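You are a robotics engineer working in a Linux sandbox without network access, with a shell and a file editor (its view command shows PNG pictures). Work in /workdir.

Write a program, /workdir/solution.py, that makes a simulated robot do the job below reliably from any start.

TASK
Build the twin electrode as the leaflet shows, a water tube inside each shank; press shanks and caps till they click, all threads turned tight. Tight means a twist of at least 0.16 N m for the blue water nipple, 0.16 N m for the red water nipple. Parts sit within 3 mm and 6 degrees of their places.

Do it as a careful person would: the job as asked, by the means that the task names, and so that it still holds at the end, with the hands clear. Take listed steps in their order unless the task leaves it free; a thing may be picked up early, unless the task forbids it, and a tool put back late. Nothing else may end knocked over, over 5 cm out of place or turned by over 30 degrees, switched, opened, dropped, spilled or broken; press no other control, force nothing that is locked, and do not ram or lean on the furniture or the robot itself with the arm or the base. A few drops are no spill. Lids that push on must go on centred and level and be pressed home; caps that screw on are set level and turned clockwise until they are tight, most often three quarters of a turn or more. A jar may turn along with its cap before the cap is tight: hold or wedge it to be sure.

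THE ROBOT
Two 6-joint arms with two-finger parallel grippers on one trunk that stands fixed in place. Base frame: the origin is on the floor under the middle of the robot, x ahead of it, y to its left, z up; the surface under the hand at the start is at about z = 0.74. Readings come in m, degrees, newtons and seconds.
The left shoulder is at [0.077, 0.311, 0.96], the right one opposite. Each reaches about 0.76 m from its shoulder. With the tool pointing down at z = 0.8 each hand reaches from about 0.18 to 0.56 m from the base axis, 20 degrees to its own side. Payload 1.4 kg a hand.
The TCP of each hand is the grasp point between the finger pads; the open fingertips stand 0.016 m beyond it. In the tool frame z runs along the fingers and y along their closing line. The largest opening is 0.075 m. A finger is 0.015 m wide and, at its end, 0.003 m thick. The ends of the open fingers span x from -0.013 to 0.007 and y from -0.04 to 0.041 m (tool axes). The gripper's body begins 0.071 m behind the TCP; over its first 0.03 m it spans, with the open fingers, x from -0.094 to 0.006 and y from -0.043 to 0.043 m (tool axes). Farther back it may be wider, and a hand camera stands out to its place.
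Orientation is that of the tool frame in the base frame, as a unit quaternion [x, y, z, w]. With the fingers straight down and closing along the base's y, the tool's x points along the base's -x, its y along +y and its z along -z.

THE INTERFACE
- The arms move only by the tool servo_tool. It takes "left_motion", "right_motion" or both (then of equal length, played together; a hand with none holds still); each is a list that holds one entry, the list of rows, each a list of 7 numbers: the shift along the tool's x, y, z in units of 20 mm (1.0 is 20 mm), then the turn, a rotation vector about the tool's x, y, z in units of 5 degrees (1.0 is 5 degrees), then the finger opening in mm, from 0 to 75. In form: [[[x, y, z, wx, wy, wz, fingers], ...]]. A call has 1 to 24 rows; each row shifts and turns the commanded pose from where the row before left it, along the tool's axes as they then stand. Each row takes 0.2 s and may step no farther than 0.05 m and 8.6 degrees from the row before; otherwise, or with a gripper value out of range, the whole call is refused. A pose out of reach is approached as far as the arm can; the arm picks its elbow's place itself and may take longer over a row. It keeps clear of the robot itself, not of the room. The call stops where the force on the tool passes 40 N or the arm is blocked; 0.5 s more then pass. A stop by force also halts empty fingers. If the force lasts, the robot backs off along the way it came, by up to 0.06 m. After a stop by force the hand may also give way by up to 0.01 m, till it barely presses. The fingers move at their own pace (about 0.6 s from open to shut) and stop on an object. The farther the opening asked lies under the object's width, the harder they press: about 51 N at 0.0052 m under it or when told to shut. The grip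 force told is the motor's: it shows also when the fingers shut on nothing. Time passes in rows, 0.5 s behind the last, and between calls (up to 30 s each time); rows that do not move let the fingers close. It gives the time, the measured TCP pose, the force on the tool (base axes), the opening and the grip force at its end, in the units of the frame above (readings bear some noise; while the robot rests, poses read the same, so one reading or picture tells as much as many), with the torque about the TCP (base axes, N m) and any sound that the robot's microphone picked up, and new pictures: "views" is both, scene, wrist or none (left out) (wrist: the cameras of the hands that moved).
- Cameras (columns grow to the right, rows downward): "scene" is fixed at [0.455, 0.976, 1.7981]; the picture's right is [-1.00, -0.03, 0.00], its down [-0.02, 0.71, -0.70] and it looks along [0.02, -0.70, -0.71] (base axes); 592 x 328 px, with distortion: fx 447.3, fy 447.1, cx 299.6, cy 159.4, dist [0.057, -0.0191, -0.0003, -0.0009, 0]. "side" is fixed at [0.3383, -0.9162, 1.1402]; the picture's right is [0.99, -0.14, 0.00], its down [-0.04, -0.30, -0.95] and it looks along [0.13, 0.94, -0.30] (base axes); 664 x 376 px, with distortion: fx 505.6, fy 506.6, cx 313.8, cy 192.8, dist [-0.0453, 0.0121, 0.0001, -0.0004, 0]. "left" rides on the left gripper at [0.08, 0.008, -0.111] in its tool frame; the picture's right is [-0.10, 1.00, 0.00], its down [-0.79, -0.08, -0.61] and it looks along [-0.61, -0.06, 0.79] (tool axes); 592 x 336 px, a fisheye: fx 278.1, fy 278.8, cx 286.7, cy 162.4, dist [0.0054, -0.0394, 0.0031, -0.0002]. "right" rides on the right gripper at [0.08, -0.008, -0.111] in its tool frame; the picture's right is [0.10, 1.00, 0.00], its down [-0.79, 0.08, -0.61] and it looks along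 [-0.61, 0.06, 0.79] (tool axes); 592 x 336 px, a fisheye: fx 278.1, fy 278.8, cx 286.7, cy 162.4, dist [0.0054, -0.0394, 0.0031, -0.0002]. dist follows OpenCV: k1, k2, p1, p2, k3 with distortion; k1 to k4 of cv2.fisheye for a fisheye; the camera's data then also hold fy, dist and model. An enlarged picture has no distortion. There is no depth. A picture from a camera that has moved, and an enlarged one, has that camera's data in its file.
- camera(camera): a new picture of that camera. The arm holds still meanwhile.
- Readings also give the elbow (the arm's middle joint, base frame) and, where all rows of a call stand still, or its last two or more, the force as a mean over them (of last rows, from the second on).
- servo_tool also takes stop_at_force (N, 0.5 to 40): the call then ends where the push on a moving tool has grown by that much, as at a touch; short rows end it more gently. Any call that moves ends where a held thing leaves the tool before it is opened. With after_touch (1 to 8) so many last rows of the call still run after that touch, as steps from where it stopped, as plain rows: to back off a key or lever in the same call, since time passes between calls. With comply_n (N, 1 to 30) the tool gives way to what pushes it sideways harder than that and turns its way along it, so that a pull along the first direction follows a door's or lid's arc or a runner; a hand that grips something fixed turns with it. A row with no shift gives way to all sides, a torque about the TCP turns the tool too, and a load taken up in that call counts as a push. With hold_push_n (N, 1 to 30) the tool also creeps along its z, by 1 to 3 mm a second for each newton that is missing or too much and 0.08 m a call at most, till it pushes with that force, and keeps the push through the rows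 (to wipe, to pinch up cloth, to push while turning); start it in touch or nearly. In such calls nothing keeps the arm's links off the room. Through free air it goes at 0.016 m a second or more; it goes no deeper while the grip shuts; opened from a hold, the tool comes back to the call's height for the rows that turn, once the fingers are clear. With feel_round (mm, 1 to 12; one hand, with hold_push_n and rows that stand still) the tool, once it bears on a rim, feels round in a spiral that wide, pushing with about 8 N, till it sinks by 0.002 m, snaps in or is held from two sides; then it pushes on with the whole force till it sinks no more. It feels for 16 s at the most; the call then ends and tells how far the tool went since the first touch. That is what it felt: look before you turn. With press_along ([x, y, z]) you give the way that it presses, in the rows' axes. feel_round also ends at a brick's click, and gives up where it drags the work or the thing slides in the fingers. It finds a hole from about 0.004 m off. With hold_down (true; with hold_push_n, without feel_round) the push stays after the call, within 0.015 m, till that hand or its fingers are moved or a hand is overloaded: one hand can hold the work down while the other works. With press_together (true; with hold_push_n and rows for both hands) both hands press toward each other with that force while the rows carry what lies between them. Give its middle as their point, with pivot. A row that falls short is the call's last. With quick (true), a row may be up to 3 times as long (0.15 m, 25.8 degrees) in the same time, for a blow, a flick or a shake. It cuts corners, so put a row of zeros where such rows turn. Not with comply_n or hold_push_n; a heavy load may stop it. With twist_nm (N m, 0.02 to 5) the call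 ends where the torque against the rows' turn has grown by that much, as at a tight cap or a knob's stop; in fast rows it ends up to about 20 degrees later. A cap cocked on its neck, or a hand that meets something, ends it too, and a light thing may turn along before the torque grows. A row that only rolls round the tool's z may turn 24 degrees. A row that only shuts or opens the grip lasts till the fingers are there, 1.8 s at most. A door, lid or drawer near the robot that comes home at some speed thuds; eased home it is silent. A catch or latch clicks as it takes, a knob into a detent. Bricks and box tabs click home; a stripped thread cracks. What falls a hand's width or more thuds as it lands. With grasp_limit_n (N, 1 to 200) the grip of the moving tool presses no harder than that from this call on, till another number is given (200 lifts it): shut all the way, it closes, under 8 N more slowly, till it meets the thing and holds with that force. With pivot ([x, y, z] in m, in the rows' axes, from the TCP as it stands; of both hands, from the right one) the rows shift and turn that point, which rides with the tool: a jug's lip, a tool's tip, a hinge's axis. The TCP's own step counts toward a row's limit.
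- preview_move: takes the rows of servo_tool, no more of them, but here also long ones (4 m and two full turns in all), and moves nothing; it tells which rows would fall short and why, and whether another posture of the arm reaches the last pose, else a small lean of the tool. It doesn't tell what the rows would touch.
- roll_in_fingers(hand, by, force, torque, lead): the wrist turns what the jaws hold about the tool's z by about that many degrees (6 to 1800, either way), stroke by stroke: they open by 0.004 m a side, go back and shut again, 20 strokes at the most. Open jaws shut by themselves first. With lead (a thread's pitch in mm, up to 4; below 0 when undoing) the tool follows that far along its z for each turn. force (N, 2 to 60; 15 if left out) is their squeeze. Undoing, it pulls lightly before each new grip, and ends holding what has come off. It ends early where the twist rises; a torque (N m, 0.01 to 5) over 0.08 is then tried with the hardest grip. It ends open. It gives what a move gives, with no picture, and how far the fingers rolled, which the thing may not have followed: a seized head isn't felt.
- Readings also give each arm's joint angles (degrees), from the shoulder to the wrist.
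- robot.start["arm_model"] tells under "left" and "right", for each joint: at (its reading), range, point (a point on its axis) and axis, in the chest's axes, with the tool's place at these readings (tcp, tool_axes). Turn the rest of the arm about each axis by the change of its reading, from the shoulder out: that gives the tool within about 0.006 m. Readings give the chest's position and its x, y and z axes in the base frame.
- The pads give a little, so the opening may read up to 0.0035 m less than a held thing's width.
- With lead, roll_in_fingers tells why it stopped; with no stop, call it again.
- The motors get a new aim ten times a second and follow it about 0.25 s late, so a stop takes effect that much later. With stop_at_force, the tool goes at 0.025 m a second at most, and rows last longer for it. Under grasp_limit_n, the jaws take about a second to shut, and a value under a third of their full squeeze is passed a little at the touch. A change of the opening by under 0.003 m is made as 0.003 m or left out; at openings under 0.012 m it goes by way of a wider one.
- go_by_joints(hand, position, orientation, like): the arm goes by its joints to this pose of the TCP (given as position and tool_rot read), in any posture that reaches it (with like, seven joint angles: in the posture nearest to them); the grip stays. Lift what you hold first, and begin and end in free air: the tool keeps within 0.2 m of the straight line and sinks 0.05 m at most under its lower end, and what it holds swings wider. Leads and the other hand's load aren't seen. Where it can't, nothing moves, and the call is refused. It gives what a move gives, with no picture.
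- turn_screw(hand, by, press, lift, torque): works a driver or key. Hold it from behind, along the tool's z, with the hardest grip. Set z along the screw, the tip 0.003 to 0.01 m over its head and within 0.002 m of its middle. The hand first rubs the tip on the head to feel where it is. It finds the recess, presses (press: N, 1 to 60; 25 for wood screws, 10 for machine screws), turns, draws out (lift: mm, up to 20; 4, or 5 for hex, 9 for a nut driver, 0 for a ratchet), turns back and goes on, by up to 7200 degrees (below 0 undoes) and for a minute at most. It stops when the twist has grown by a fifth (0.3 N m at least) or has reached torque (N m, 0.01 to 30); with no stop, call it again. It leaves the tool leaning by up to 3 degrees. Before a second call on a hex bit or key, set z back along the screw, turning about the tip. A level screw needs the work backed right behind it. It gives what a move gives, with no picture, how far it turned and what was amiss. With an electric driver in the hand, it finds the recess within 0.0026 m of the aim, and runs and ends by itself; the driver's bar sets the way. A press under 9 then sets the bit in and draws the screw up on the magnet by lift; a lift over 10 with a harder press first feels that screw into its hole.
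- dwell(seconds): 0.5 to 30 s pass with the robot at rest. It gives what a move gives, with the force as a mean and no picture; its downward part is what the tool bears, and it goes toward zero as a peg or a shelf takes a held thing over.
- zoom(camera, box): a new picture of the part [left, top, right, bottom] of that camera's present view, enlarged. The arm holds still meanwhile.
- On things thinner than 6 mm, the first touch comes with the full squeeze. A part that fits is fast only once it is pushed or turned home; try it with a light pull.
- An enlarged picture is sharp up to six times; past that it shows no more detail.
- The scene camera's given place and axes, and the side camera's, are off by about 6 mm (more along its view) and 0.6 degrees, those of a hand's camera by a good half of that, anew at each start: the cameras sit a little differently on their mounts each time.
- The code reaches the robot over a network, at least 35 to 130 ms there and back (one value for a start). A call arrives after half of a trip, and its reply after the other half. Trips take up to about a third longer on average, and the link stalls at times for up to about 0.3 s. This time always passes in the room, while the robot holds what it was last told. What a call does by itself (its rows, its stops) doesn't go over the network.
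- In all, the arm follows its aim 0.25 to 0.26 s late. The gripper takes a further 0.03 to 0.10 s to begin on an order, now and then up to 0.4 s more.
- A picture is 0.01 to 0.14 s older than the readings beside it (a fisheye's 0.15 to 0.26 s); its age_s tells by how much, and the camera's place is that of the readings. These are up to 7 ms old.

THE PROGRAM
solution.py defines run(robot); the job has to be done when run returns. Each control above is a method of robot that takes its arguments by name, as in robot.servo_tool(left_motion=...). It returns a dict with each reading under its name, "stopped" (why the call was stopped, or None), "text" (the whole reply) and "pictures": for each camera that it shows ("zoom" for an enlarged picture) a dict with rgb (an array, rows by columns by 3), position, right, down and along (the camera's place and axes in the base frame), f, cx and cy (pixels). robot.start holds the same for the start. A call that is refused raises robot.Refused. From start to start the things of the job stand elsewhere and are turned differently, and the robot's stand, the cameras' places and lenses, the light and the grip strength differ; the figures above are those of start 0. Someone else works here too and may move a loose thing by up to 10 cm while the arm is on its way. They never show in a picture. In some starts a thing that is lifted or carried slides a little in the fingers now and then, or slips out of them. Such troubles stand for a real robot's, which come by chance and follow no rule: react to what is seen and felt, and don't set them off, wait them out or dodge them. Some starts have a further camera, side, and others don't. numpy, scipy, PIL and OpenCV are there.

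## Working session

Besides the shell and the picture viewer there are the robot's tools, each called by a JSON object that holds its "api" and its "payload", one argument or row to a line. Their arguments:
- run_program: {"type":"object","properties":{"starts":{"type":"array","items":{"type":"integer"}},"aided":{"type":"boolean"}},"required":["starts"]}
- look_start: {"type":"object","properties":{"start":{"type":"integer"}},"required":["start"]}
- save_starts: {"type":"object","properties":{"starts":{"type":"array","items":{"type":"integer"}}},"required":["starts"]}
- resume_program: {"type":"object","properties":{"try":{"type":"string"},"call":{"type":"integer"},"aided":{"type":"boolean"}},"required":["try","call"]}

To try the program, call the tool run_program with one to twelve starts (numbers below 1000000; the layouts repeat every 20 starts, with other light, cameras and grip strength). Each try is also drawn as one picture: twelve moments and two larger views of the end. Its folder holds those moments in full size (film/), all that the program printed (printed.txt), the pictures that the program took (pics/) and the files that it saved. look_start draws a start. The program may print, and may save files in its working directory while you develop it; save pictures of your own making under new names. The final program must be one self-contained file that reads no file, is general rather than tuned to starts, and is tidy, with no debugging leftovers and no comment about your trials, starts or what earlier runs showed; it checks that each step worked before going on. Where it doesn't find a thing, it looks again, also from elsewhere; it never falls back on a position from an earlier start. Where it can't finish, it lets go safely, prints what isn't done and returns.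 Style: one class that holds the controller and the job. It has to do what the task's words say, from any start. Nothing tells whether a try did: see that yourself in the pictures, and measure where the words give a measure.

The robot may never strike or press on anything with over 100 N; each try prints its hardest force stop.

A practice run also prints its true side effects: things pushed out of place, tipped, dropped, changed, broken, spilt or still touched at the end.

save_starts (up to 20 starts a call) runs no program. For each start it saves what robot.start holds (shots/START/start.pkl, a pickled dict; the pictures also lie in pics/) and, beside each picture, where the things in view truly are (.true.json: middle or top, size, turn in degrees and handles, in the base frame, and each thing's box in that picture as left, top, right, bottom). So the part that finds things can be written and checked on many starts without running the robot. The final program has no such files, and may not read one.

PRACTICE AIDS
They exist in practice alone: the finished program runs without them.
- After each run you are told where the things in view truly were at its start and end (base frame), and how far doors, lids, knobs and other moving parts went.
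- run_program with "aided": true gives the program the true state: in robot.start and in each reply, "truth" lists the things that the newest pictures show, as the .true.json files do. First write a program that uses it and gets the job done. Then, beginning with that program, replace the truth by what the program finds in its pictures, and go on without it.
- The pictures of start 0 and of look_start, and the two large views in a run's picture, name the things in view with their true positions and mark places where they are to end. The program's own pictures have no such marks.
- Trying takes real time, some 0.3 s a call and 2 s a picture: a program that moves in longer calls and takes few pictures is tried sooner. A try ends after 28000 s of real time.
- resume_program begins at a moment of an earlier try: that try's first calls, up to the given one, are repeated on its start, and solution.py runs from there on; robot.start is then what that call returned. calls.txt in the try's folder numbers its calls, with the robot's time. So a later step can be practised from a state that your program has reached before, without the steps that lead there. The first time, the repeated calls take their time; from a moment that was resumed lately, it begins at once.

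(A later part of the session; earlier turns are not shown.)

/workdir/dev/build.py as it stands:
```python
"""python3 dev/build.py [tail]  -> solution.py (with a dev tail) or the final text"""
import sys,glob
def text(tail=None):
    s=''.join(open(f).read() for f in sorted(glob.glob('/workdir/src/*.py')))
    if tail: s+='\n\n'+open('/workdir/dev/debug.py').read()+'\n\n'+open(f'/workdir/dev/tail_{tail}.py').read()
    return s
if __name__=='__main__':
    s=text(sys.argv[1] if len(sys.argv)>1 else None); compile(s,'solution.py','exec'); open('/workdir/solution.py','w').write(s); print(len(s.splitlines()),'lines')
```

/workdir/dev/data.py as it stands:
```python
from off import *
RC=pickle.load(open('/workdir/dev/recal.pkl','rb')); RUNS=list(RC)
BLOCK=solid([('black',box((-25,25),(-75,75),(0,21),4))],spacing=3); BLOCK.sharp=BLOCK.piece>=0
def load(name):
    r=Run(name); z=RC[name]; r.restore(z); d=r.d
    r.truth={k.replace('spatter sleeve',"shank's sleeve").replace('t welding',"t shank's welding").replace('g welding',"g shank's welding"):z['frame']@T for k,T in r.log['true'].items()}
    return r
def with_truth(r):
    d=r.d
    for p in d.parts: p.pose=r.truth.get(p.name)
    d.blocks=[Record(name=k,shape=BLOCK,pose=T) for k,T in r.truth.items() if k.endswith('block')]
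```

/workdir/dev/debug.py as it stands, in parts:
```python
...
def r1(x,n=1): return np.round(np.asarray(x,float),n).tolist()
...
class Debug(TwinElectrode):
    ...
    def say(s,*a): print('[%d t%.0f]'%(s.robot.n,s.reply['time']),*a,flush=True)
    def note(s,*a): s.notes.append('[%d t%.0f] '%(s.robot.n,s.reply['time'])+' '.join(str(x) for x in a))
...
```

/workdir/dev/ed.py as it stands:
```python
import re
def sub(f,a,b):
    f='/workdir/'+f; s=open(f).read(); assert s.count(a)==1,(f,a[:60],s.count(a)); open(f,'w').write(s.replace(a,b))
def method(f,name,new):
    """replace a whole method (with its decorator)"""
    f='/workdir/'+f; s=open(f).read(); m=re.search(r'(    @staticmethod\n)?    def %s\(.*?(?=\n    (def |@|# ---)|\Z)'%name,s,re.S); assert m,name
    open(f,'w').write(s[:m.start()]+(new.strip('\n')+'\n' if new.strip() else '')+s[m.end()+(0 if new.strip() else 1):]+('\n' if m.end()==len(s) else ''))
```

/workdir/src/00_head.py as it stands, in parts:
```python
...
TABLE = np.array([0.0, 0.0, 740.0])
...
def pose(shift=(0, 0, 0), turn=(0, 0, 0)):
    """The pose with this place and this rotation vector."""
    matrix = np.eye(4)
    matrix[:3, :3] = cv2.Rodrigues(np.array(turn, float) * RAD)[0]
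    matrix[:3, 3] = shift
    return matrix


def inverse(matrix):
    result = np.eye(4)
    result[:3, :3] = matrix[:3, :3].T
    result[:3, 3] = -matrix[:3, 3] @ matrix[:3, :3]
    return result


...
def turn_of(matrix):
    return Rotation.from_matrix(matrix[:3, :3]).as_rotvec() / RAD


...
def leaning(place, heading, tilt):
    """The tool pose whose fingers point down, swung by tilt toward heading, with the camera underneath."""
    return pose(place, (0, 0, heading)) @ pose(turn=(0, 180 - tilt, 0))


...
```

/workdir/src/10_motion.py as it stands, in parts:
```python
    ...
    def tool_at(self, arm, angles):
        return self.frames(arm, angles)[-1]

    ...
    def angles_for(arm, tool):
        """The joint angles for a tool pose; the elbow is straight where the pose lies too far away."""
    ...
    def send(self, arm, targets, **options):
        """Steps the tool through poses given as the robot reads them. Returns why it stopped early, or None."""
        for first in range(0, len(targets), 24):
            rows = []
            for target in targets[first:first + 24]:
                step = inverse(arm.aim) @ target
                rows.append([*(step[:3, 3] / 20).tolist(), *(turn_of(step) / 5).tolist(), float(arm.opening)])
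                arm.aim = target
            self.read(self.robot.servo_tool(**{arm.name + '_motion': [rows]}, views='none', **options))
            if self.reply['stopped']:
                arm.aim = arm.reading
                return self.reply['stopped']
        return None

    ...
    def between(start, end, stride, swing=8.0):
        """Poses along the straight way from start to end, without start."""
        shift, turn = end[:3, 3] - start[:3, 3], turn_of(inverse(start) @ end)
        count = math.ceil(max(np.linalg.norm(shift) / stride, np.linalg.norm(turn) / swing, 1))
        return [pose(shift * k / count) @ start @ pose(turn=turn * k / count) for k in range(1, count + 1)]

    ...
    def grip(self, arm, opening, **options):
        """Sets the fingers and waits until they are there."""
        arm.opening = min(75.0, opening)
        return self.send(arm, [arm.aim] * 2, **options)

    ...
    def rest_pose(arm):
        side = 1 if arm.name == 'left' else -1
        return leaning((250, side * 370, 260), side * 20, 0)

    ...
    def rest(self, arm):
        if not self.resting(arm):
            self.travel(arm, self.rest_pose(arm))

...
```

```bash
cd /workdir/dev && export OMP_NUM_THREADS=1 OPENBLAS_NUM_THREADS=1 && cat > fric2.py <<'E'
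from data import *
def rd(rep,n):
    T=pose(np.multiply(rep[n+'_position'],1000)-TABLE); T[:3,:3]=Rotation.from_quat(rep[n+'_tool_rot']).as_matrix(); return T
for name,h in (('007_start2','left'),('007_start2','right'),('008_start25','left'),('008_start33','left'),('008_start34','left'),('008_start21','right')):
    r=load(name); d=r.d; a=d.arms[h]; C=None; k0=0; t0=0
    for n,fn,k,rep in r.log['calls']:
        if fn=='servo_tool' and h+'_motion' in k:
            if C is None:
                C=d.rest_pose(a); continue
            qs=[]
            for row in k[h+'_motion'][0]: C=C@pose(np.multiply(row[:3],20),np.multiply(row[3:6],5)); qs.append(d.angles_for(a,C))
            m=inverse(C)@rd(rep,h); e=np.linalg.norm(m[:3,3]); qs=np.array(qs)
            if e>7 and k0<2:
                k0+=1; print(name,h,n,'rows',len(qs),'dt %.1f'%(rep['time']-t0),'miss',r1(m[:3,3]),r1(turn_of(m)),'cmd',r1(C[:3,3]),'q',r1(qs[-1],0),'read',r1(d.angles_for(a,rd(rep,h)),0),'min',r1(qs.min(0),0),'max',r1(qs.max(0),0),[x for x in rep if x not in('truth','text','time','stopped') and not x.startswith(('left_','right_','chest'))], [l for l in rep['text'].split('\n') if not l.startswith(('left_','right_','chest','time'))])
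        t0=rep.get('time',t0)
E
python3 fric2.py | cut -c1-700
```

```text
007_start2 left 62 rows 5 dt 1.8 miss [-17.5, -6.1, -4.0] [-0.4, -0.8, 0.8] cmd [213.7, 339.1, 130.2] q [13.0, -15.0, 142.0, 48.0, -3.0, -5.0] read [11.0, -11.0, 139.0, 48.0, -3.0, -6.0] min [-0.0, -15.0, 113.0, 48.0, -4.0, -11.0] max [13.0, 14.0, 142.0, 49.0, -3.0, -5.0] ['left hand out of reach, approached as far as the arm can', "left joints allow a turn about the tool's z of"] ["left hand out of reach, approached as far as the arm can: row 5 (row 5: the arm would meet the robot's body; short by 0.015 m and 1.0 degrees)", "left joints allow a turn about the tool's z of: [130.0, -120.0]"]
007_start2 left 63 rows 2 dt 1.0 miss [-17.6, -5.9, -4.0] [-0.4, -0.8, 0.8] cmd [213.7, 339.1, 130.2] q [13.0, -15.0, 142.0, 48.0, -3.0, -5.0] read [11.0, -11.0, 139.0, 48.0, -3.0, -6.0] min [13.0, -15.0, 142.0, 48.0, -3.0, -5.0] max [13.0, -15.0, 142.0, 48.0, -3.0, -5.0] ["left joints allow a turn about the tool's z of"] ["left joints allow a turn about the tool's z of: [130.0, -120.0]"]
007_start2 right 36 rows 10 dt 3.4 miss [-1.8, -7.1, 16.6] [-1.5, 2.7, -2.6] cmd [50.7, 166.6, 226.9] q [101.0, 23.0, 87.0, 40.0, 40.0, 48.0] read [98.0, 24.0, 88.0, 37.0, 35.0, 43.0] min [53.0, 23.0, 81.0, 22.0, -25.0, -24.0] max [101.0, 38.0, 87.0, 40.0, 40.0, 48.0] ['right hand out of reach, approached as far as the arm can', "right joints allow a turn about the tool's z of"] ["right hand out of reach, approached as far as the arm can: row 10 (row 10: the arm would meet the robot's body; short by 0.019 m and 4.0 degrees)", "right joints allow a turn about the tool's z of: [50.0, 0.0]"]
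007_start2 right 37 rows 2 dt 1.0 miss [-2.1, -7.9, 17.1] [-1.3, 2.9, -2.4] cmd [50.7, 166.6, 226.9] q [101.0, 23.0, 87.0, 40.0, 40.0, 48.0] read [98.0, 24.0, 88.0, 38.0, 35.0, 43.0] min [101.0, 23.0, 87.0, 40.0, 40.0, 48.0] max [101.0, 23.0, 87.0, 40.0, 40.0, 48.0] ["right joints allow a turn about the tool's z of"] ["right joints allow a turn about the tool's z of: [50.0, 0.0]"]
008_start25 left 20 rows 12 dt 2.9 miss [-39.8, -32.4, 30.8] [-4.2, 10.2, 4.8] cmd [94.9, 10.9, 206.5] q [-102.0, -1.0, 119.0, 57.0, -48.0, -83.0] read [-90.0, 11.0, 101.0, 60.0, -38.0, -67.0] min [-102.0, -1.0, 41.0, 57.0, -48.0, -83.0] max [-49.0, 48.0, 119.0, 73.0, -7.0, -18.0] ['left hand out of reach, approached as far as the arm can', "left joints allow a turn about the tool's z of"] ["left hand out of reach, approached as far as the arm can: row 10 (row 10: the arm would meet the robot's body; short by 0.016 m and 3.0 degrees)", "left joints allow a turn about the tool's z of: [90.0, 0.0]"]
008_start25 left 21 rows 2 dt 1.0 miss [-39.7, -32.4, 30.8] [-4.2, 10.2, 4.9] cmd [94.9, 10.9, 206.5] q [-102.0, -1.0, 119.0, 57.0, -48.0, -83.0] read [-90.0, 11.0, 101.0, 60.0, -38.0, -67.0] min [-102.0, -1.0, 119.0, 57.0, -48.0, -83.0] max [-102.0, -1.0, 119.0, 57.0, -48.0, -83.0] ["left joints allow a turn about the tool's z of"] ["left joints allow a turn about the tool's z of: [90.0, 0.0]"]
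008_start33 left 20 rows 12 dt 3.0 miss [-40.2, -28.7, 29.4] [-3.7, 9.2, 4.4] cmd [94.1, 8.8, 210.8] q [-103.0, -2.0, 119.0, 56.0, -49.0, -79.0] read [-91.0, 10.0, 101.0, 60.0, -40.0, -65.0] min [-103.0, -2.0, 38.0, 56.0, -49.0, -79.0] max [-50.0, 49.0, 119.0, 74.0, -8.0, -15.0] ['left hand out of reach, approached as far as the arm can', "left joints allow a turn about the tool's z of"] ["left hand out of reach, approached as far as the arm can: row 10 (row 10: the arm would meet the robot's body; short by 0.009 m and 1.0 degrees)", "left joints allow a turn about the tool's z of: [70.0, 0.0]"]
008_start33 left 21 rows 2 dt 1.0 miss [-40.1, -28.7, 29.5] [-3.7, 9.2, 4.4] cmd [94.1, 8.8, 210.8] q [-103.0, -2.0, 119.0, 56.0, -49.0, -79.0] read [-91.0, 10.0, 101.0, 59.0, -40.0, -65.0] min [-103.0, -2.0, 119.0, 56.0, -49.0, -79.0] max [-103.0, -2.0, 119.0, 56.0, -49.0, -79.0] ["left joints allow a turn about the tool's z of"] ["left joints allow a turn about the tool's z of: [70.0, 0.0]"]
008_start34 left 20 rows 14 dt 2.9 miss [-43.2, -50.3, 53.4] [-9.7, 11.7, -0.5] cmd [76.7, 41.8, 211.5] q [-108.0, -1.0, 118.0, 72.0, -49.0, -107.0] read [-88.0, 12.0, 99.0, 69.0, -37.0, -87.0] min [-108.0, -1.0, 58.0, 65.0, -49.0, -107.0] max [-45.0, 41.0, 118.0, 72.0, -14.0, -46.0] ['left hand out of reach, approached as far as the arm can', "left joints allow a turn about the tool's z of"] ["left hand out of reach, approached as far as the arm can: row 10 (row 10: the arm would meet the robot's body; short by 0.003 m and 0.0 degrees)", "left joints allow a turn about the tool's z of: [130.0, -30.0]"]
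008_start34 left 21 rows 2 dt 1.0 miss [-43.1, -50.3, 53.7] [-9.8, 11.7, -0.5] cmd [76.7, 41.8, 211.5] q [-108.0, -1.0, 118.0, 72.0, -49.0, -107.0] read [-88.0, 12.0, 99.0, 69.0, -37.0, -87.0] min [-108.0, -1.0, 118.0, 72.0, -49.0, -107.0] max [-108.0, -1.0, 118.0, 72.0, -49.0, -107.0] ["left joints allow a turn about the tool's z of"] ["left joints allow a turn about the tool's z of: [130.0, -30.0]"]
008_start21 right 83 rows 6 dt 1.9 miss [5.6, 0.9, 4.5] [-0.4, 0.8, -0.3] cmd [408.2, -124.2, 145.4] q [26.0, 16.0, 109.0, 30.0, -4.0, -11.0] read [26.0, 16.0, 110.0, 29.0, -4.0, -12.0] min [21.0, 16.0, 41.0, 30.0, -8.0, -22.0] max [26.0, 50.0, 109.0, 69.0, -4.0, -11.0] ["right joints allow a turn about the tool's z of"] ["right joints allow a turn about the tool's z of: [130.0, -110.0]"]
008_start21 right 84 rows 2 dt 0.9 miss [10.8, 2.2, 6.3] [-0.5, 1.5, -0.1] cmd [408.2, -124.2, 145.4] q [26.0, 16.0, 109.0, 30.0, -4.0, -11.0] read [26.0, 16.0, 111.0, 29.0, -4.0, -11.0] min [26.0, 16.0, 109.0, 30.0, -4.0, -11.0] max [26.0, 16.0, 109.0, 30.0, -4.0, -11.0] ["right joints allow a turn about the tool's z of"] ["right joints allow a turn about the tool's z of: [130.0, -110.0]"]
```

```bash
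cd /workdir && cat > dev/tail_fine.py <<'E'
class Test(Debug):
    def main(s):
        a=s.arms['left']; s.rest(s.arms['right'])
        T=leaning((500,200,170),-12,40)
        s.send(a,s.between(a.aim,T,30)); s.send(a,[a.aim]*4)
        q0=s.angles_for(a,T); out=[]
        for j in range(5):
            line=[]
            for d in (1.2,1.0,.8,.6,.4,.2,0,-.2,-.1,0,.1,.2,.4,.6,.8):
                q=q0.copy(); q[j]+=d; s.send(a,[s.tool_at(a,q)]); x=a.angles[j]-q0[j]; s.send(a,[a.aim]); line.append('%.1f:%.2f/%.2f'%(d,x,a.angles[j]-q0[j]))
            s.note('J%d'%j,' '.join(line)); q0=q
        # decaying dither
        for k in range(4):
            q0=s.angles_for(a,pose((k*3,k*2,-k*3))@T)
            s.send(a,[s.tool_at(a,q0+amp*(-1)**i) for i,amp in enumerate((1,.8,.65,.5,.4,.3,.2,.1,0,0))]); s.note('dither',r1(a.angles-q0,2),r1(a.pose[:3,3]-s.tool_at(a,q0)[:3,3],2))
        # touch the table: state of the command after a stop
        T=leaning((300,420,60),20,15); s.send(a,s.between(a.aim,pose((0,0,100))@T,30)); s.send(a,s.between(a.aim,T,15)); s.grip(a,0)
        def rep(tag): s.note(tag,'pose',r1(a.reading[:3,3]),r1(turn_of(inverse(T)@a.reading)),'aim',r1(a.aim[:3,3]),'F',r1(a.force),s.reply['stopped'],[l for l in s.reply['text'].split('\n') if not l.startswith(('left_','right_','chest','time','left joints'))])
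        rep('over')
        s.send(a,s.between(a.aim,pose((0,0,-70))@T,3),stop_at_force=4); rep('touch')
        s.send(a,[a.aim]*3); rep('still')
        s.send(a,s.between(a.aim,T,10)+[T]*2); rep('back')
        s.send(a,s.between(a.aim,pose((0,0,-70))@T,3),stop_at_force=2); rep('touch')
        way=(a.aim[:3,:3].T@(0,0,-1)).tolist()
        s.send(a,[a.aim]*15,hold_push_n=10,press_along=way); rep('push10')
        s.send(a,[a.aim]*3); rep('still')
        s.send(a,[a.aim]*20,hold_push_n=20,press_along=way); rep('push20')
        s.send(a,[a.aim]*3); rep('still')
        s.send(a,s.between(a.aim,T,10)+[T]*2); rep('back')
        s.say('done')
E
python3 - <<'E'
import sys; sys.path.insert(0,'/workdir/dev')
from ed import *
sub('src/10_motion.py',"""            if self.reply['stopped']:
                arm.aim = arm.reading
                return self.reply['stopped']
""","""            stop = self.reply['stopped'] or next((key for key in self.reply if 'out of reach' in key), None)
            if stop:
                arm.aim = arm.reading
                return stop
""")
E
python3 dev/build.py fine
```

```text
1025 lines
```

{"api": "run_program", "payload": {
  "starts": [0,21],
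  "aided": true
}}

```text
start 0: the program ran to its end; ended at 162 s after 169 calls; force stops 0; side effects: none; picture: runs/009_start0/film.png
truly, at the start (base frame, m): long water tube middle [0.417, 0.211, 0.791], turned -100.0 degrees; spatter sleeve middle [0.367, 0.345, 0.752], turned -39.0 degrees; short water tube middle [0.601, -0.274, 0.779], turned -83.0 degrees; spatter sleeve middle [0.44, -0.18, 0.752], turned -46.0 degrees; long shank middle [0.651, 0.148, 0.752], turned 164.0 degrees; welding cap middle [0.633, 0.402, 0.748], turned 121.0 degrees; blue water nipple middle [0.567, 0.334, 0.753], turned -104.0 degrees; blue dust cap middle [0.498, 0.275, 0.75], turned -81.0 degrees; short shank middle [0.517, -0.164, 0.752], turned 148.0 degrees; welding cap middle [0.556, -0.353, 0.748], turned -149.0 degrees; red water nipple middle [0.669, -0.158, 0.753], turned -173.0 degrees; red dust cap middle [0.346, -0.24, 0.75], turned -51.0 degrees; long shank block middle [0.417, 0.211, 0.75], turned -100.0 degrees
truly, at the end (base frame, m): long water tube middle [0.417, 0.211, 0.791], turned -100.0 degrees; spatter sleeve middle [0.367, 0.345, 0.752], turned -39.0 degrees; short water tube middle [0.601, -0.274, 0.779], turned -83.0 degrees; spatter sleeve middle [0.44, -0.18, 0.752], turned -46.0 degrees; long shank middle [0.651, 0.148, 0.752], turned 164.0 degrees; welding cap middle [0.633, 0.402, 0.748], turned 121.0 degrees; blue water nipple middle [0.567, 0.334, 0.753], turned -104.0 degrees; blue dust cap middle [0.498, 0.275, 0.75], turned -81.0 degrees; short shank middle [0.517, -0.164, 0.752], turned 148.0 degrees; welding cap middle [0.556, -0.353, 0.748], turned -149.0 degrees; red water nipple middle [0.669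, -0.158, 0.753], turned -173.0 degrees; red dust cap middle [0.346, -0.24, 0.75], turned -51.0 degrees; long shank block middle [0.417, 0.211, 0.75], turned -100.0 degrees; short shank block middle [0.601, -0.274, 0.75], turned -83.0 degrees
[169 t162] done
real 107 s, cpu 1 s, sim 162 s, calls 169, pics 0

start 21: the program ran to its end; ended at 153 s after 169 calls; force stops 0; side effects: none; picture: runs/009_start21/film.png
truly, at the start (base frame, m): long water tube middle [0.416, 0.303, 0.791], turned -86.0 degrees; spatter sleeve middle [0.571, 0.399, 0.752], turned -146.0 degrees; short water tube middle [0.471, -0.079, 0.779], turned -96.0 degrees; spatter sleeve middle [0.544, -0.211, 0.752], turned 13.0 degrees; long shank middle [0.583, 0.063, 0.752], turned 94.0 degrees; welding cap middle [0.656, 0.406, 0.748], turned 83.0 degrees; blue water nipple middle [0.433, 0.132, 0.753], turned 179.0 degrees; blue dust cap middle [0.475, 0.37, 0.75], turned -38.0 degrees; short shank middle [0.66, -0.019, 0.752], turned -23.0 degrees; welding cap middle [0.44, -0.346, 0.748], turned 144.0 degrees; red water nipple middle [0.655, -0.156, 0.753], turned -155.0 degrees; red dust cap middle [0.558, -0.163, 0.75], turned 90.0 degrees; short shank block middle [0.471, -0.079, 0.75], turned -96.0 degrees; long shank block middle [0.416, 0.303, 0.75], turned -86.0 degrees
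truly, at the end (base frame, m): long water tube middle [0.416, 0.303, 0.791], turned -86.0 degrees; spatter sleeve middle [0.571, 0.399, 0.752], turned -146.0 degrees; short water tube middle [0.471, -0.079, 0.779], turned -96.0 degrees; spatter sleeve middle [0.544, -0.211, 0.752], turned 13.0 degrees; long shank middle [0.583, 0.063, 0.752], turned 94.0 degrees; welding cap middle [0.656, 0.406, 0.748], turned 83.0 degrees; blue water nipple middle [0.433, 0.132, 0.753], turned 179.0 degrees; blue dust cap middle [0.475, 0.37, 0.75], turned -38.0 degrees; short shank middle [0.66, -0.019, 0.752], turned -23.0 degrees; welding cap middle [0.44, -0.346, 0.748], turned 144.0 degrees; red water nipple middle [0.655, -0.156, 0.753], turned -155.0 degrees; red dust cap middle [0.558, -0.163, 0.75], turned 90.0 degrees; long shank block middle [0.416, 0.303, 0.75], turned -86.0 degrees; short shank block middle [0.471, -0.079, 0.75], turned -96.0 degrees
[169 t153] done
real 104 s, cpu 1 s, sim 153 s, calls 169, pics 0
```

```bash
cd /workdir && for s in 0 21; do cut -c1-420 runs/009_start$s/notes.txt; done
```

```text
[33 t30] J0 1.2:1.22/1.23 1.0:1.17/1.12 0.8:0.92/0.92 0.6:0.77/0.78 0.4:0.63/0.68 0.2:0.33/0.34 0.0:0.16/0.17 -0.2:-0.05/-0.05 -0.1:0.03/0.03 0.0:0.05/0.05 0.1:-0.07/0.12 0.2:0.19/0.20 0.4:0.27/0.27 0.6:0.45/0.45 0.8:0.72/0.70
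[63 t54] J1 1.2:1.10/1.02 1.0:1.07/1.07 0.8:1.05/1.04 0.6:0.95/0.94 0.4:1.02/1.02 0.2:0.94/1.02 0.0:0.59/0.60 -0.2:0.56/0.56 -0.1:0.55/0.55 0.0:0.56/0.56 0.1:0.54/0.54 0.2:0.54/0.54 0.4:0.57/0.57 0.6:0.53/0.54 0.8:0.58/0.58
[93 t78] J2 1.2:0.86/0.90 1.0:0.73/0.73 0.8:0.68/0.67 0.6:0.26/0.30 0.4:0.20/0.13 0.2:0.12/0.12 0.0:0.10/0.08 -0.2:-0.23/-0.24 -0.1:-0.24/-0.24 0.0:-0.26/-0.23 0.1:0.09/0.05 0.2:0.33/0.35 0.4:0.62/0.61 0.6:0.55/0.58 0.8:0.55/0.55
[123 t102] J3 1.2:0.86/1.08 1.0:1.26/1.28 0.8:0.83/0.79 0.6:0.79/0.79 0.4:0.79/0.80 0.2:0.00/-0.00 0.0:-0.00/-0.00 -0.2:0.01/0.03 -0.1:0.03/0.04 0.0:0.04/0.04 0.1:0.04/0.04 0.2:0.08/0.01 0.4:0.62/0.64 0.6:0.64/0.64 0.8:0.58/0.58
[153 t126] J4 1.2:0.79/0.79 1.0:0.79/0.79 0.8:0.64/0.64 0.6:0.65/0.65 0.4:0.71/0.71 0.2:0.14/0.13 0.0:0.13/0.13 -0.2:0.00/0.01 -0.1:0.01/0.01 0.0:-0.02/-0.01 0.1:-0.01/-0.01 0.2:-0.01/-0.01 0.4:0.10/0.10 0.6:0.34/0.34 0.8:0.34/0.34
[154 t128] dither [-0.02, 0.19, 0.13, -0.18, -0.09, -0.03] [-0.2, 0.1, -1.9]
[155 t131] dither [-0.03, 0.1, -0.06, 0.12, -0.06, 0.07] [-0.2, 0.0, -0.6]
[156 t133] dither [-0.03, 0.12, -0.07, 0.21, -0.08, -0.03] [-0.5, 0.1, -0.9]
[157 t136] dither [-0.1, 0.15, -0.08, 0.07, -0.18, -0.19] [-0.1, -0.4, -0.8]
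[160 t142] over pose [300.5, 419.7, 60.8] [-0.1, 0.0, 0.2] aim [300.0, 420.0, 60.0] F [-0.7, -1.5, -0.4] None []
[161 t146] touch pose [300.2, 420.3, 17.7] [-0.2, 0.0, 0.0] aim [300.2, 420.3, 17.7] F [-0.2, 0.1, 0.5] stopped in row 17 (left hand): the force on the tool changed by as much as was asked; the commanded pose now lies on the row's line, as far along as the tool got ["stopped in row 17 (left hand): the force on the tool changed by as much as was asked; the commanded pose now lies on the row's line, as far along as the
[162 t147] still pose [300.1, 420.3, 17.8] [-0.2, 0.0, 0.0] aim [300.2, 420.3, 17.7] F [1.0, 0.4, -1.1] None []
[163 t149] back pose [296.6, 418.6, 57.2] [0.0, 0.3, 0.0] aim [300.0, 420.0, 60.0] F [0.3, -0.1, -1.6] None []
[164 t150] touch pose [297.3, 419.0, 57.0] [-0.1, 0.2, 0.0] aim [297.3, 419.0, 57.0] F [-1.2, -0.4, 0.9] stopped in row 2 (left hand): the force on the tool changed by as much as was asked; the commanded pose now lies on the row's line, as far along as the tool got ["stopped in row 2 (left hand): the force on the tool changed by as much as was asked; the commanded pose now lies on the row's line, as far along as the 
[165 t154] push10 pose [300.1, 420.5, 17.3] [-0.1, -0.4, 0.0] aim [297.3, 419.0, 57.0] F [-2.0, -1.0, 11.5] None []
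[166 t155] still pose [300.1, 420.5, 17.3] [-0.1, -0.4, 0.0] aim [297.3, 419.0, 57.0] F [-2.0, -1.0, 10.9] None []
[167 t160] push20 pose [300.0, 420.6, 16.8] [-0.1, -0.3, 0.0] aim [297.3, 419.0, 57.0] F [-4.8, -3.1, 22.9] None []
[168 t161] still pose [300.0, 420.6, 16.8] [-0.1, -0.3, 0.0] aim [297.3, 419.0, 57.0] F [-5.2, -2.1, 24.0] None []
[169 t162] back pose [300.5, 420.5, 17.0] [0.0, 0.4, 0.0] aim [300.0, 420.0, 60.0] F [-4.1, -2.0, 17.7] None []
[33 t28] J0 1.2:1.18/1.16 1.0:1.08/1.08 0.8:0.93/0.95 0.6:0.70/0.71 0.4:0.67/0.53 0.2:0.30/0.31 0.0:0.17/0.17 -0.2:-0.04/-0.04 -0.1:-0.02/-0.02 0.0:0.02/0.02 0.1:0.10/0.10 0.2:0.15/0.18 0.4:0.32/0.31 0.6:0.29/0.31 0.8:0.62/0.62
[63 t50] J1 1.2:0.83/0.82 1.0:0.81/0.81 0.8:0.75/0.75 0.6:0.65/0.66 0.4:0.73/0.73 0.2:0.61/0.61 0.0:0.51/0.51 -0.2:0.22/0.22 -0.1:0.22/0.22 0.0:0.26/0.23 0.1:0.24/0.25 0.2:0.25/0.25 0.4:0.26/0.27 0.6:0.48/0.44 0.8:0.48/0.48
[93 t73] J2 1.2:0.94/0.94 1.0:0.96/0.89 0.8:0.93/0.92 0.6:0.44/0.43 0.4:0.27/0.41 0.2:0.54/0.49 0.0:0.17/0.34 -0.2:-0.25/-0.25 -0.1:-0.26/-0.26 0.0:-0.22/-0.22 0.1:0.10/0.11 0.2:0.35/0.29 0.4:0.73/0.75 0.6:0.92/0.98 0.8:1.06/1.08
[123 t95] J3 1.2:0.86/0.83 1.0:1.15/1.18 0.8:1.01/1.03 0.6:0.83/0.76 0.4:0.14/0.12 0.2:0.24/0.10 0.0:0.10/0.10 -0.2:-0.14/-0.17 -0.1:-0.38/-0.38 0.0:-0.58/-0.40 0.1:-0.40/-0.41 0.2:-0.41/-0.41 0.4:-0.02/-0.22 0.6:-0.22/-0.22 0.8:0.62/0.62
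[153 t118] J4 1.2:0.59/0.62 1.0:0.87/0.66 0.8:0.88/0.87 0.6:0.68/0.68 0.4:0.41/0.62 0.2:0.62/0.62 0.0:0.48/0.66 -0.2:-0.33/-0.15 -0.1:-0.15/-0.28 0.0:-0.17/-0.17 0.1:-0.20/-0.20 0.2:0.33/0.19 0.4:0.20/0.20 0.6:0.20/0.20 0.8:0.68/0.71
[154 t120] dither [0.02, 0.05, 0.09, -0.16, 0.18, 0.06] [-0.0, -0.3, -0.6]
[155 t122] dither [0.05, -0.13, -0.08, 0.08, 0.19, 0.09] [0.2, -0.1, 1.3]
[156 t125] dither [-0.05, 0.08, -0.18, 0.24, 0.03, 0.02] [-0.1, -0.5, -0.0]
[157 t128] dither [0.03, -0.05, -0.01, 0.19, 0.05, -0.02] [-0.6, 0.2, 0.0]
[160 t134] over pose [302.4, 419.9, 61.2] [-0.1, -0.3, 0.1] aim [300.0, 420.0, 60.0] F [0.6, 0.1, 0.4] None []
[161 t138] touch pose [301.1, 419.3, 17.4] [-0.0, -0.1, 0.1] aim [301.1, 419.3, 17.4] F [-1.6, -0.2, 0.2] stopped in row 17 (left hand): the force on the tool changed by as much as was asked; the commanded pose now lies on the row's line, as far along as the tool got ["stopped in row 17 (left hand): the force on the tool changed by as much as was asked; the commanded pose now lies on the row's line, as far along as t
[162 t139] still pose [300.7, 419.8, 17.5] [-0.0, -0.1, 0.1] aim [301.1, 419.3, 17.4] F [0.6, -0.4, -0.4] None []
[163 t141] back pose [298.4, 419.1, 57.5] [-0.1, 0.2, 0.0] aim [300.0, 420.0, 60.0] F [0.0, -0.5, -0.3] None []
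[164 t142] touch pose [298.7, 419.4, 56.9] [-0.1, 0.2, 0.0] aim [298.7, 419.4, 56.9] F [-0.8, -0.9, 0.3] stopped in row 2 (left hand): the force on the tool changed by as much as was asked; the commanded pose now lies on the row's line, as far along as the tool got ["stopped in row 2 (left hand): the force on the tool changed by as much as was asked; the commanded pose now lies on the row's line, as far along as the 
[165 t145] push10 pose [301.4, 421.1, 16.7] [-0.0, -0.1, 0.1] aim [298.7, 419.4, 56.9] F [-2.5, -1.4, 11.2] None []
[166 t146] still pose [301.4, 421.1, 16.7] [-0.0, -0.1, 0.1] aim [298.7, 419.4, 56.9] F [-3.6, -1.4, 12.5] None []
[167 t151] push20 pose [301.2, 421.5, 16.5] [-0.0, 0.0, 0.0] aim [298.7, 419.4, 56.9] F [-4.4, -2.5, 19.7] None []
[168 t152] still pose [301.2, 421.4, 16.4] [-0.0, 0.0, 0.0] aim [298.7, 419.4, 56.9] F [-4.5, -3.4, 21.7] None []
[169 t153] back pose [301.4, 421.1, 16.5] [-0.1, 0.2, 0.0] aim [300.0, 420.0, 60.0] F [-4.5, -2.3, 17.2] None []
```

```bash
cd /workdir && cat > dev/tail_fine.py <<'E'
class Test(Debug):
    def main(s):
        rng=np.random.default_rng(0); res={}
        a=s.arms['left']; s.rest(s.arms['right']); pat=np.array([.6,1,-1,1,1,1])
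        def err(T): return a.pose[:3,3]-T[:3,3]
        def go(T,bias,amps):
            q=s.angles_for(a,T)+bias; s.send(a,[s.tool_at(a,q+pat*amp*(-1)**i) for i,amp in enumerate(amps)]); return q-bias-a.angles
        for k in range(8):
            T=leaning((rng.uniform(480,540),rng.uniform(100,300),170),rng.uniform(-40,20),(25,58)[k%2])
            for name,amps in (('plain',(0,0)),('d.5',(.5,.45,.4,.3,.2,.1,0,0)),('d.8',(.8,.65,.5,.4,.3,.2,.1,0,0))):
                s.send(a,s.between(a.aim,pose(rng.uniform(-10,10,3)+(0,0,25))@T,25)); s.send(a,s.between(a.aim,T,10))
                bias=np.zeros(6); es=[]
                for it in range(4):
                    e=go(T,bias,amps); es.append(err(T)); bias=bias+e*(1 if it==0 and name!='plain' else .6)
                q0=s.angles_for(a,T); q1=s.angles_for(a,pose((0,0,-5))@T); A=0 if name=='plain' else amps[0]*.7
                s.send(a,[s.tool_at(a,q0+(q1-q0)*min(1,(i+1)/6)+bias+pat*A*(-1)**i*min(1,(10-i)/5)) for i in range(11)]); es.append(err(pose((0,0,-5))@T))
                res.setdefault(name,[]).append(es)
        for k,v in res.items():
            v=np.array(v); s.say(k,'lat',r1(np.sqrt((v[...,:2]**2).sum(2).mean(0)),2),'z',r1(np.sqrt((v[...,2]**2).mean(0)),2))
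E
python3 dev/build.py fine
```

```text
1014 lines
```

{"api": "run_program", "payload": {
  "starts": [0,21,47],
  "aided": true
}}

```text
start 0: the program ran to its end; ended at 308 s after 169 calls; force stops 0; side effects: none; picture: runs/010_start0/film.png
truly, at the start (base frame, m): long water tube middle [0.417, 0.211, 0.791], turned -100.0 degrees; spatter sleeve middle [0.367, 0.345, 0.752], turned -39.0 degrees; short water tube middle [0.601, -0.274, 0.779], turned -83.0 degrees; spatter sleeve middle [0.44, -0.18, 0.752], turned -46.0 degrees; long shank middle [0.651, 0.148, 0.752], turned 164.0 degrees; welding cap middle [0.633, 0.402, 0.748], turned 121.0 degrees; blue water nipple middle [0.567, 0.334, 0.753], turned -104.0 degrees; blue dust cap middle [0.498, 0.275, 0.75], turned -81.0 degrees; short shank middle [0.517, -0.164, 0.752], turned 148.0 degrees; welding cap middle [0.556, -0.353, 0.748], turned -149.0 degrees; red water nipple middle [0.669, -0.158, 0.753], turned -173.0 degrees; red dust cap middle [0.346, -0.24, 0.75], turned -51.0 degrees; long shank block middle [0.417, 0.211, 0.75], turned -100.0 degrees
truly, at the end (base frame, m): long water tube middle [0.417, 0.211, 0.791], turned -100.0 degrees; spatter sleeve middle [0.367, 0.345, 0.752], turned -39.0 degrees; short water tube middle [0.601, -0.274, 0.779], turned -83.0 degrees; spatter sleeve middle [0.44, -0.18, 0.752], turned -46.0 degrees; long shank middle [0.651, 0.148, 0.752], turned 164.0 degrees; welding cap middle [0.633, 0.402, 0.748], turned 121.0 degrees; blue water nipple middle [0.567, 0.334, 0.753], turned -104.0 degrees; blue dust cap middle [0.498, 0.275, 0.75], turned -81.0 degrees; short shank middle [0.517, -0.164, 0.752],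 turned 148.0 degrees; welding cap middle [0.556, -0.353, 0.748], turned -149.0 degrees; red water nipple middle [0.669, -0.158, 0.753], turned -173.0 degrees; red dust cap middle [0.346, -0.24, 0.75], turned -51.0 degrees; long shank block middle [0.417, 0.211, 0.75], turned -100.0 degrees; leaflet middle [0.844, 0.047, 0.873], turned -87.0 degrees; short shank block middle [0.601, -0.274, 0.75], turned -83.0 degrees
[169 t308] plain lat [1.07, 0.76, 0.59, 0.76, 0.94] z [2.72, 1.49, 0.71, 1.22, 1.76]
[169 t308] d.5 lat [0.69, 0.44, 0.62, 0.56, 0.52] z [0.92, 0.81, 0.38, 0.57, 1.99]
[169 t308] d.8 lat [0.96, 0.7, 0.86, 0.51, 0.93] z [1.5, 0.87, 0.71, 0.77, 1.48]
real 202 s, cpu 1 s, sim 308 s, calls 169, pics 0

start 21: the program ran to its end; ended at 299 s after 169 calls; force stops 0; side effects: none; picture: runs/010_start21/film.png
truly, at the start (base frame, m): long water tube middle [0.416, 0.303, 0.791], turned -86.0 degrees; spatter sleeve middle [0.571, 0.399, 0.752], turned -146.0 degrees; short water tube middle [0.471, -0.079, 0.779], turned -96.0 degrees; spatter sleeve middle [0.544, -0.211, 0.752], turned 13.0 degrees; long shank middle [0.583, 0.063, 0.752], turned 94.0 degrees; welding cap middle [0.656, 0.406, 0.748], turned 83.0 degrees; blue water nipple middle [0.433, 0.132, 0.753], turned 179.0 degrees; blue dust cap middle [0.475, 0.37, 0.75], turned -38.0 degrees; short shank middle [0.66, -0.019, 0.752], turned -23.0 degrees; welding cap middle [0.44, -0.346, 0.748], turned 144.0 degrees; red water nipple middle [0.655, -0.156, 0.753], turned -155.0 degrees; red dust cap middle [0.558, -0.163, 0.75], turned 90.0 degrees; short shank block middle [0.471, -0.079, 0.75], turned -96.0 degrees; long shank block middle [0.416, 0.303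, 0.75], turned -86.0 degrees
truly, at the end (base frame, m): long water tube middle [0.416, 0.303, 0.791], turned -86.0 degrees; spatter sleeve middle [0.571, 0.399, 0.752], turned -146.0 degrees; short water tube middle [0.471, -0.079, 0.779], turned -96.0 degrees; spatter sleeve middle [0.544, -0.211, 0.752], turned 13.0 degrees; long shank middle [0.583, 0.063, 0.752], turned 94.0 degrees; welding cap middle [0.656, 0.406, 0.748], turned 83.0 degrees; blue water nipple middle [0.433, 0.132, 0.753], turned 179.0 degrees; blue dust cap middle [0.475, 0.37, 0.75], turned -38.0 degrees; short shank middle [0.66, -0.019, 0.752], turned -23.0 degrees; welding cap middle [0.44, -0.346, 0.748], turned 144.0 degrees; red water nipple middle [0.655, -0.156, 0.753], turned -155.0 degrees; red dust cap middle [0.558, -0.163, 0.75], turned 90.0 degrees; long shank block middle [0.416, 0.303, 0.75], turned -86.0 degrees; leaflet middle [0.831, 0.122, 0.873], turned -91.0 degrees; short shank block middle [0.471, -0.079, 0.75], turned -96.0 degrees
[169 t298] plain lat [1.52, 0.87, 0.56, 0.87, 1.17] z [2.74, 0.88, 0.93, 1.06, 2.24]
[169 t298] d.5 lat [0.97, 0.79, 0.69, 0.7, 0.99] z [1.14, 1.24, 0.91, 0.54, 2.05]
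[169 t298] d.8 lat [0.86, 0.91, 0.62, 0.74, 0.61] z [1.14, 1.05, 0.6, 0.84, 1.13]
real 199 s, cpu 1 s, sim 298 s, calls 169, pics 0

start 47: the program ran to its end; ended at 301 s after 169 calls; force stops 0; side effects: none; picture: runs/010_start47/film.png
truly, at the start (base frame, m): long water tube middle [0.567, 0.349, 0.791], turned -99.0 degrees; spatter sleeve middle [0.38, 0.17, 0.752], turned -60.0 degrees; short water tube middle [0.554, -0.129, 0.779], turned -58.0 degrees; spatter sleeve middle [0.385, -0.066, 0.752], turned 9.0 degrees; long shank middle [0.684, 0.047, 0.752], turned -124.0 degrees; welding cap middle [0.375, 0.547, 0.748], turned -126.0 degrees; blue water nipple middle [0.41, 0.346, 0.753], turned -76.0 degrees; blue dust cap middle [0.502, 0.281, 0.75], turned 160.0 degrees; short shank middle [0.486, -0.287, 0.752], turned 59.0 degrees; welding cap middle [0.649, -0.239, 0.748], turned -59.0 degrees; red water nipple middle [0.596, 0.038, 0.753], turned -151.0 degrees; red dust cap middle [0.515, -0.216, 0.75], turned 63.0 degrees; long shank block middle [0.567, 0.349, 0.75], turned -99.0 degrees; short shank block middle [0.554, -0.129, 0.75], turned -58.0 degrees
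truly, at the end (base frame, m): long water tube middle [0.567, 0.349, 0.791], turned -99.0 degrees; spatter sleeve middle [0.38, 0.17, 0.752], turned -60.0 degrees; short water tube middle [0.554, -0.129, 0.779], turned -58.0 degrees; spatter sleeve middle [0.385, -0.066, 0.752], turned 9.0 degrees; long shank middle [0.684, 0.047, 0.752], turned -124.0 degrees; welding cap middle [0.375, 0.547, 0.748], turned -126.0 degrees; blue water nipple middle [0.41, 0.346, 0.753], turned -76.0 degrees; blue dust cap middle [0.502, 0.281, 0.75], turned 160.0 degrees; short shank middle [0.486, -0.287, 0.752], turned 59.0 degrees; welding cap middle [0.649, -0.239, 0.748], turned -59.0 degrees; red water nipple middle [0.596, 0.038, 0.753], turned -151.0 degrees; red dust cap middle [0.515, -0.216, 0.75], turned 63.0 degrees; long shank block middle [0.567, 0.349, 0.75], turned -99.0 degrees; leaflet middle [0.824, -0.005, 0.873], turned -100.0 degrees; short shank block middle [0.554, -0.129, 0.75], turned -58.0 degrees
[169 t301] plain lat [1.64, 1.14, 1.06, 0.54, 1.29] z [2.92, 0.73, 0.6, 1.55, 1.53]
[169 t301] d.5 lat [1.35, 0.85, 0.63, 0.74, 0.84] z [1.45, 1.24, 0.82, 0.93, 1.85]
[169 t301] d.8 lat [1.32, 0.55, 0.64, 0.65, 0.9] z [1.62, 0.8, 0.6, 0.82, 1.82]
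real 196 s, cpu 1 s, sim 301 s, calls 169, pics 0
```

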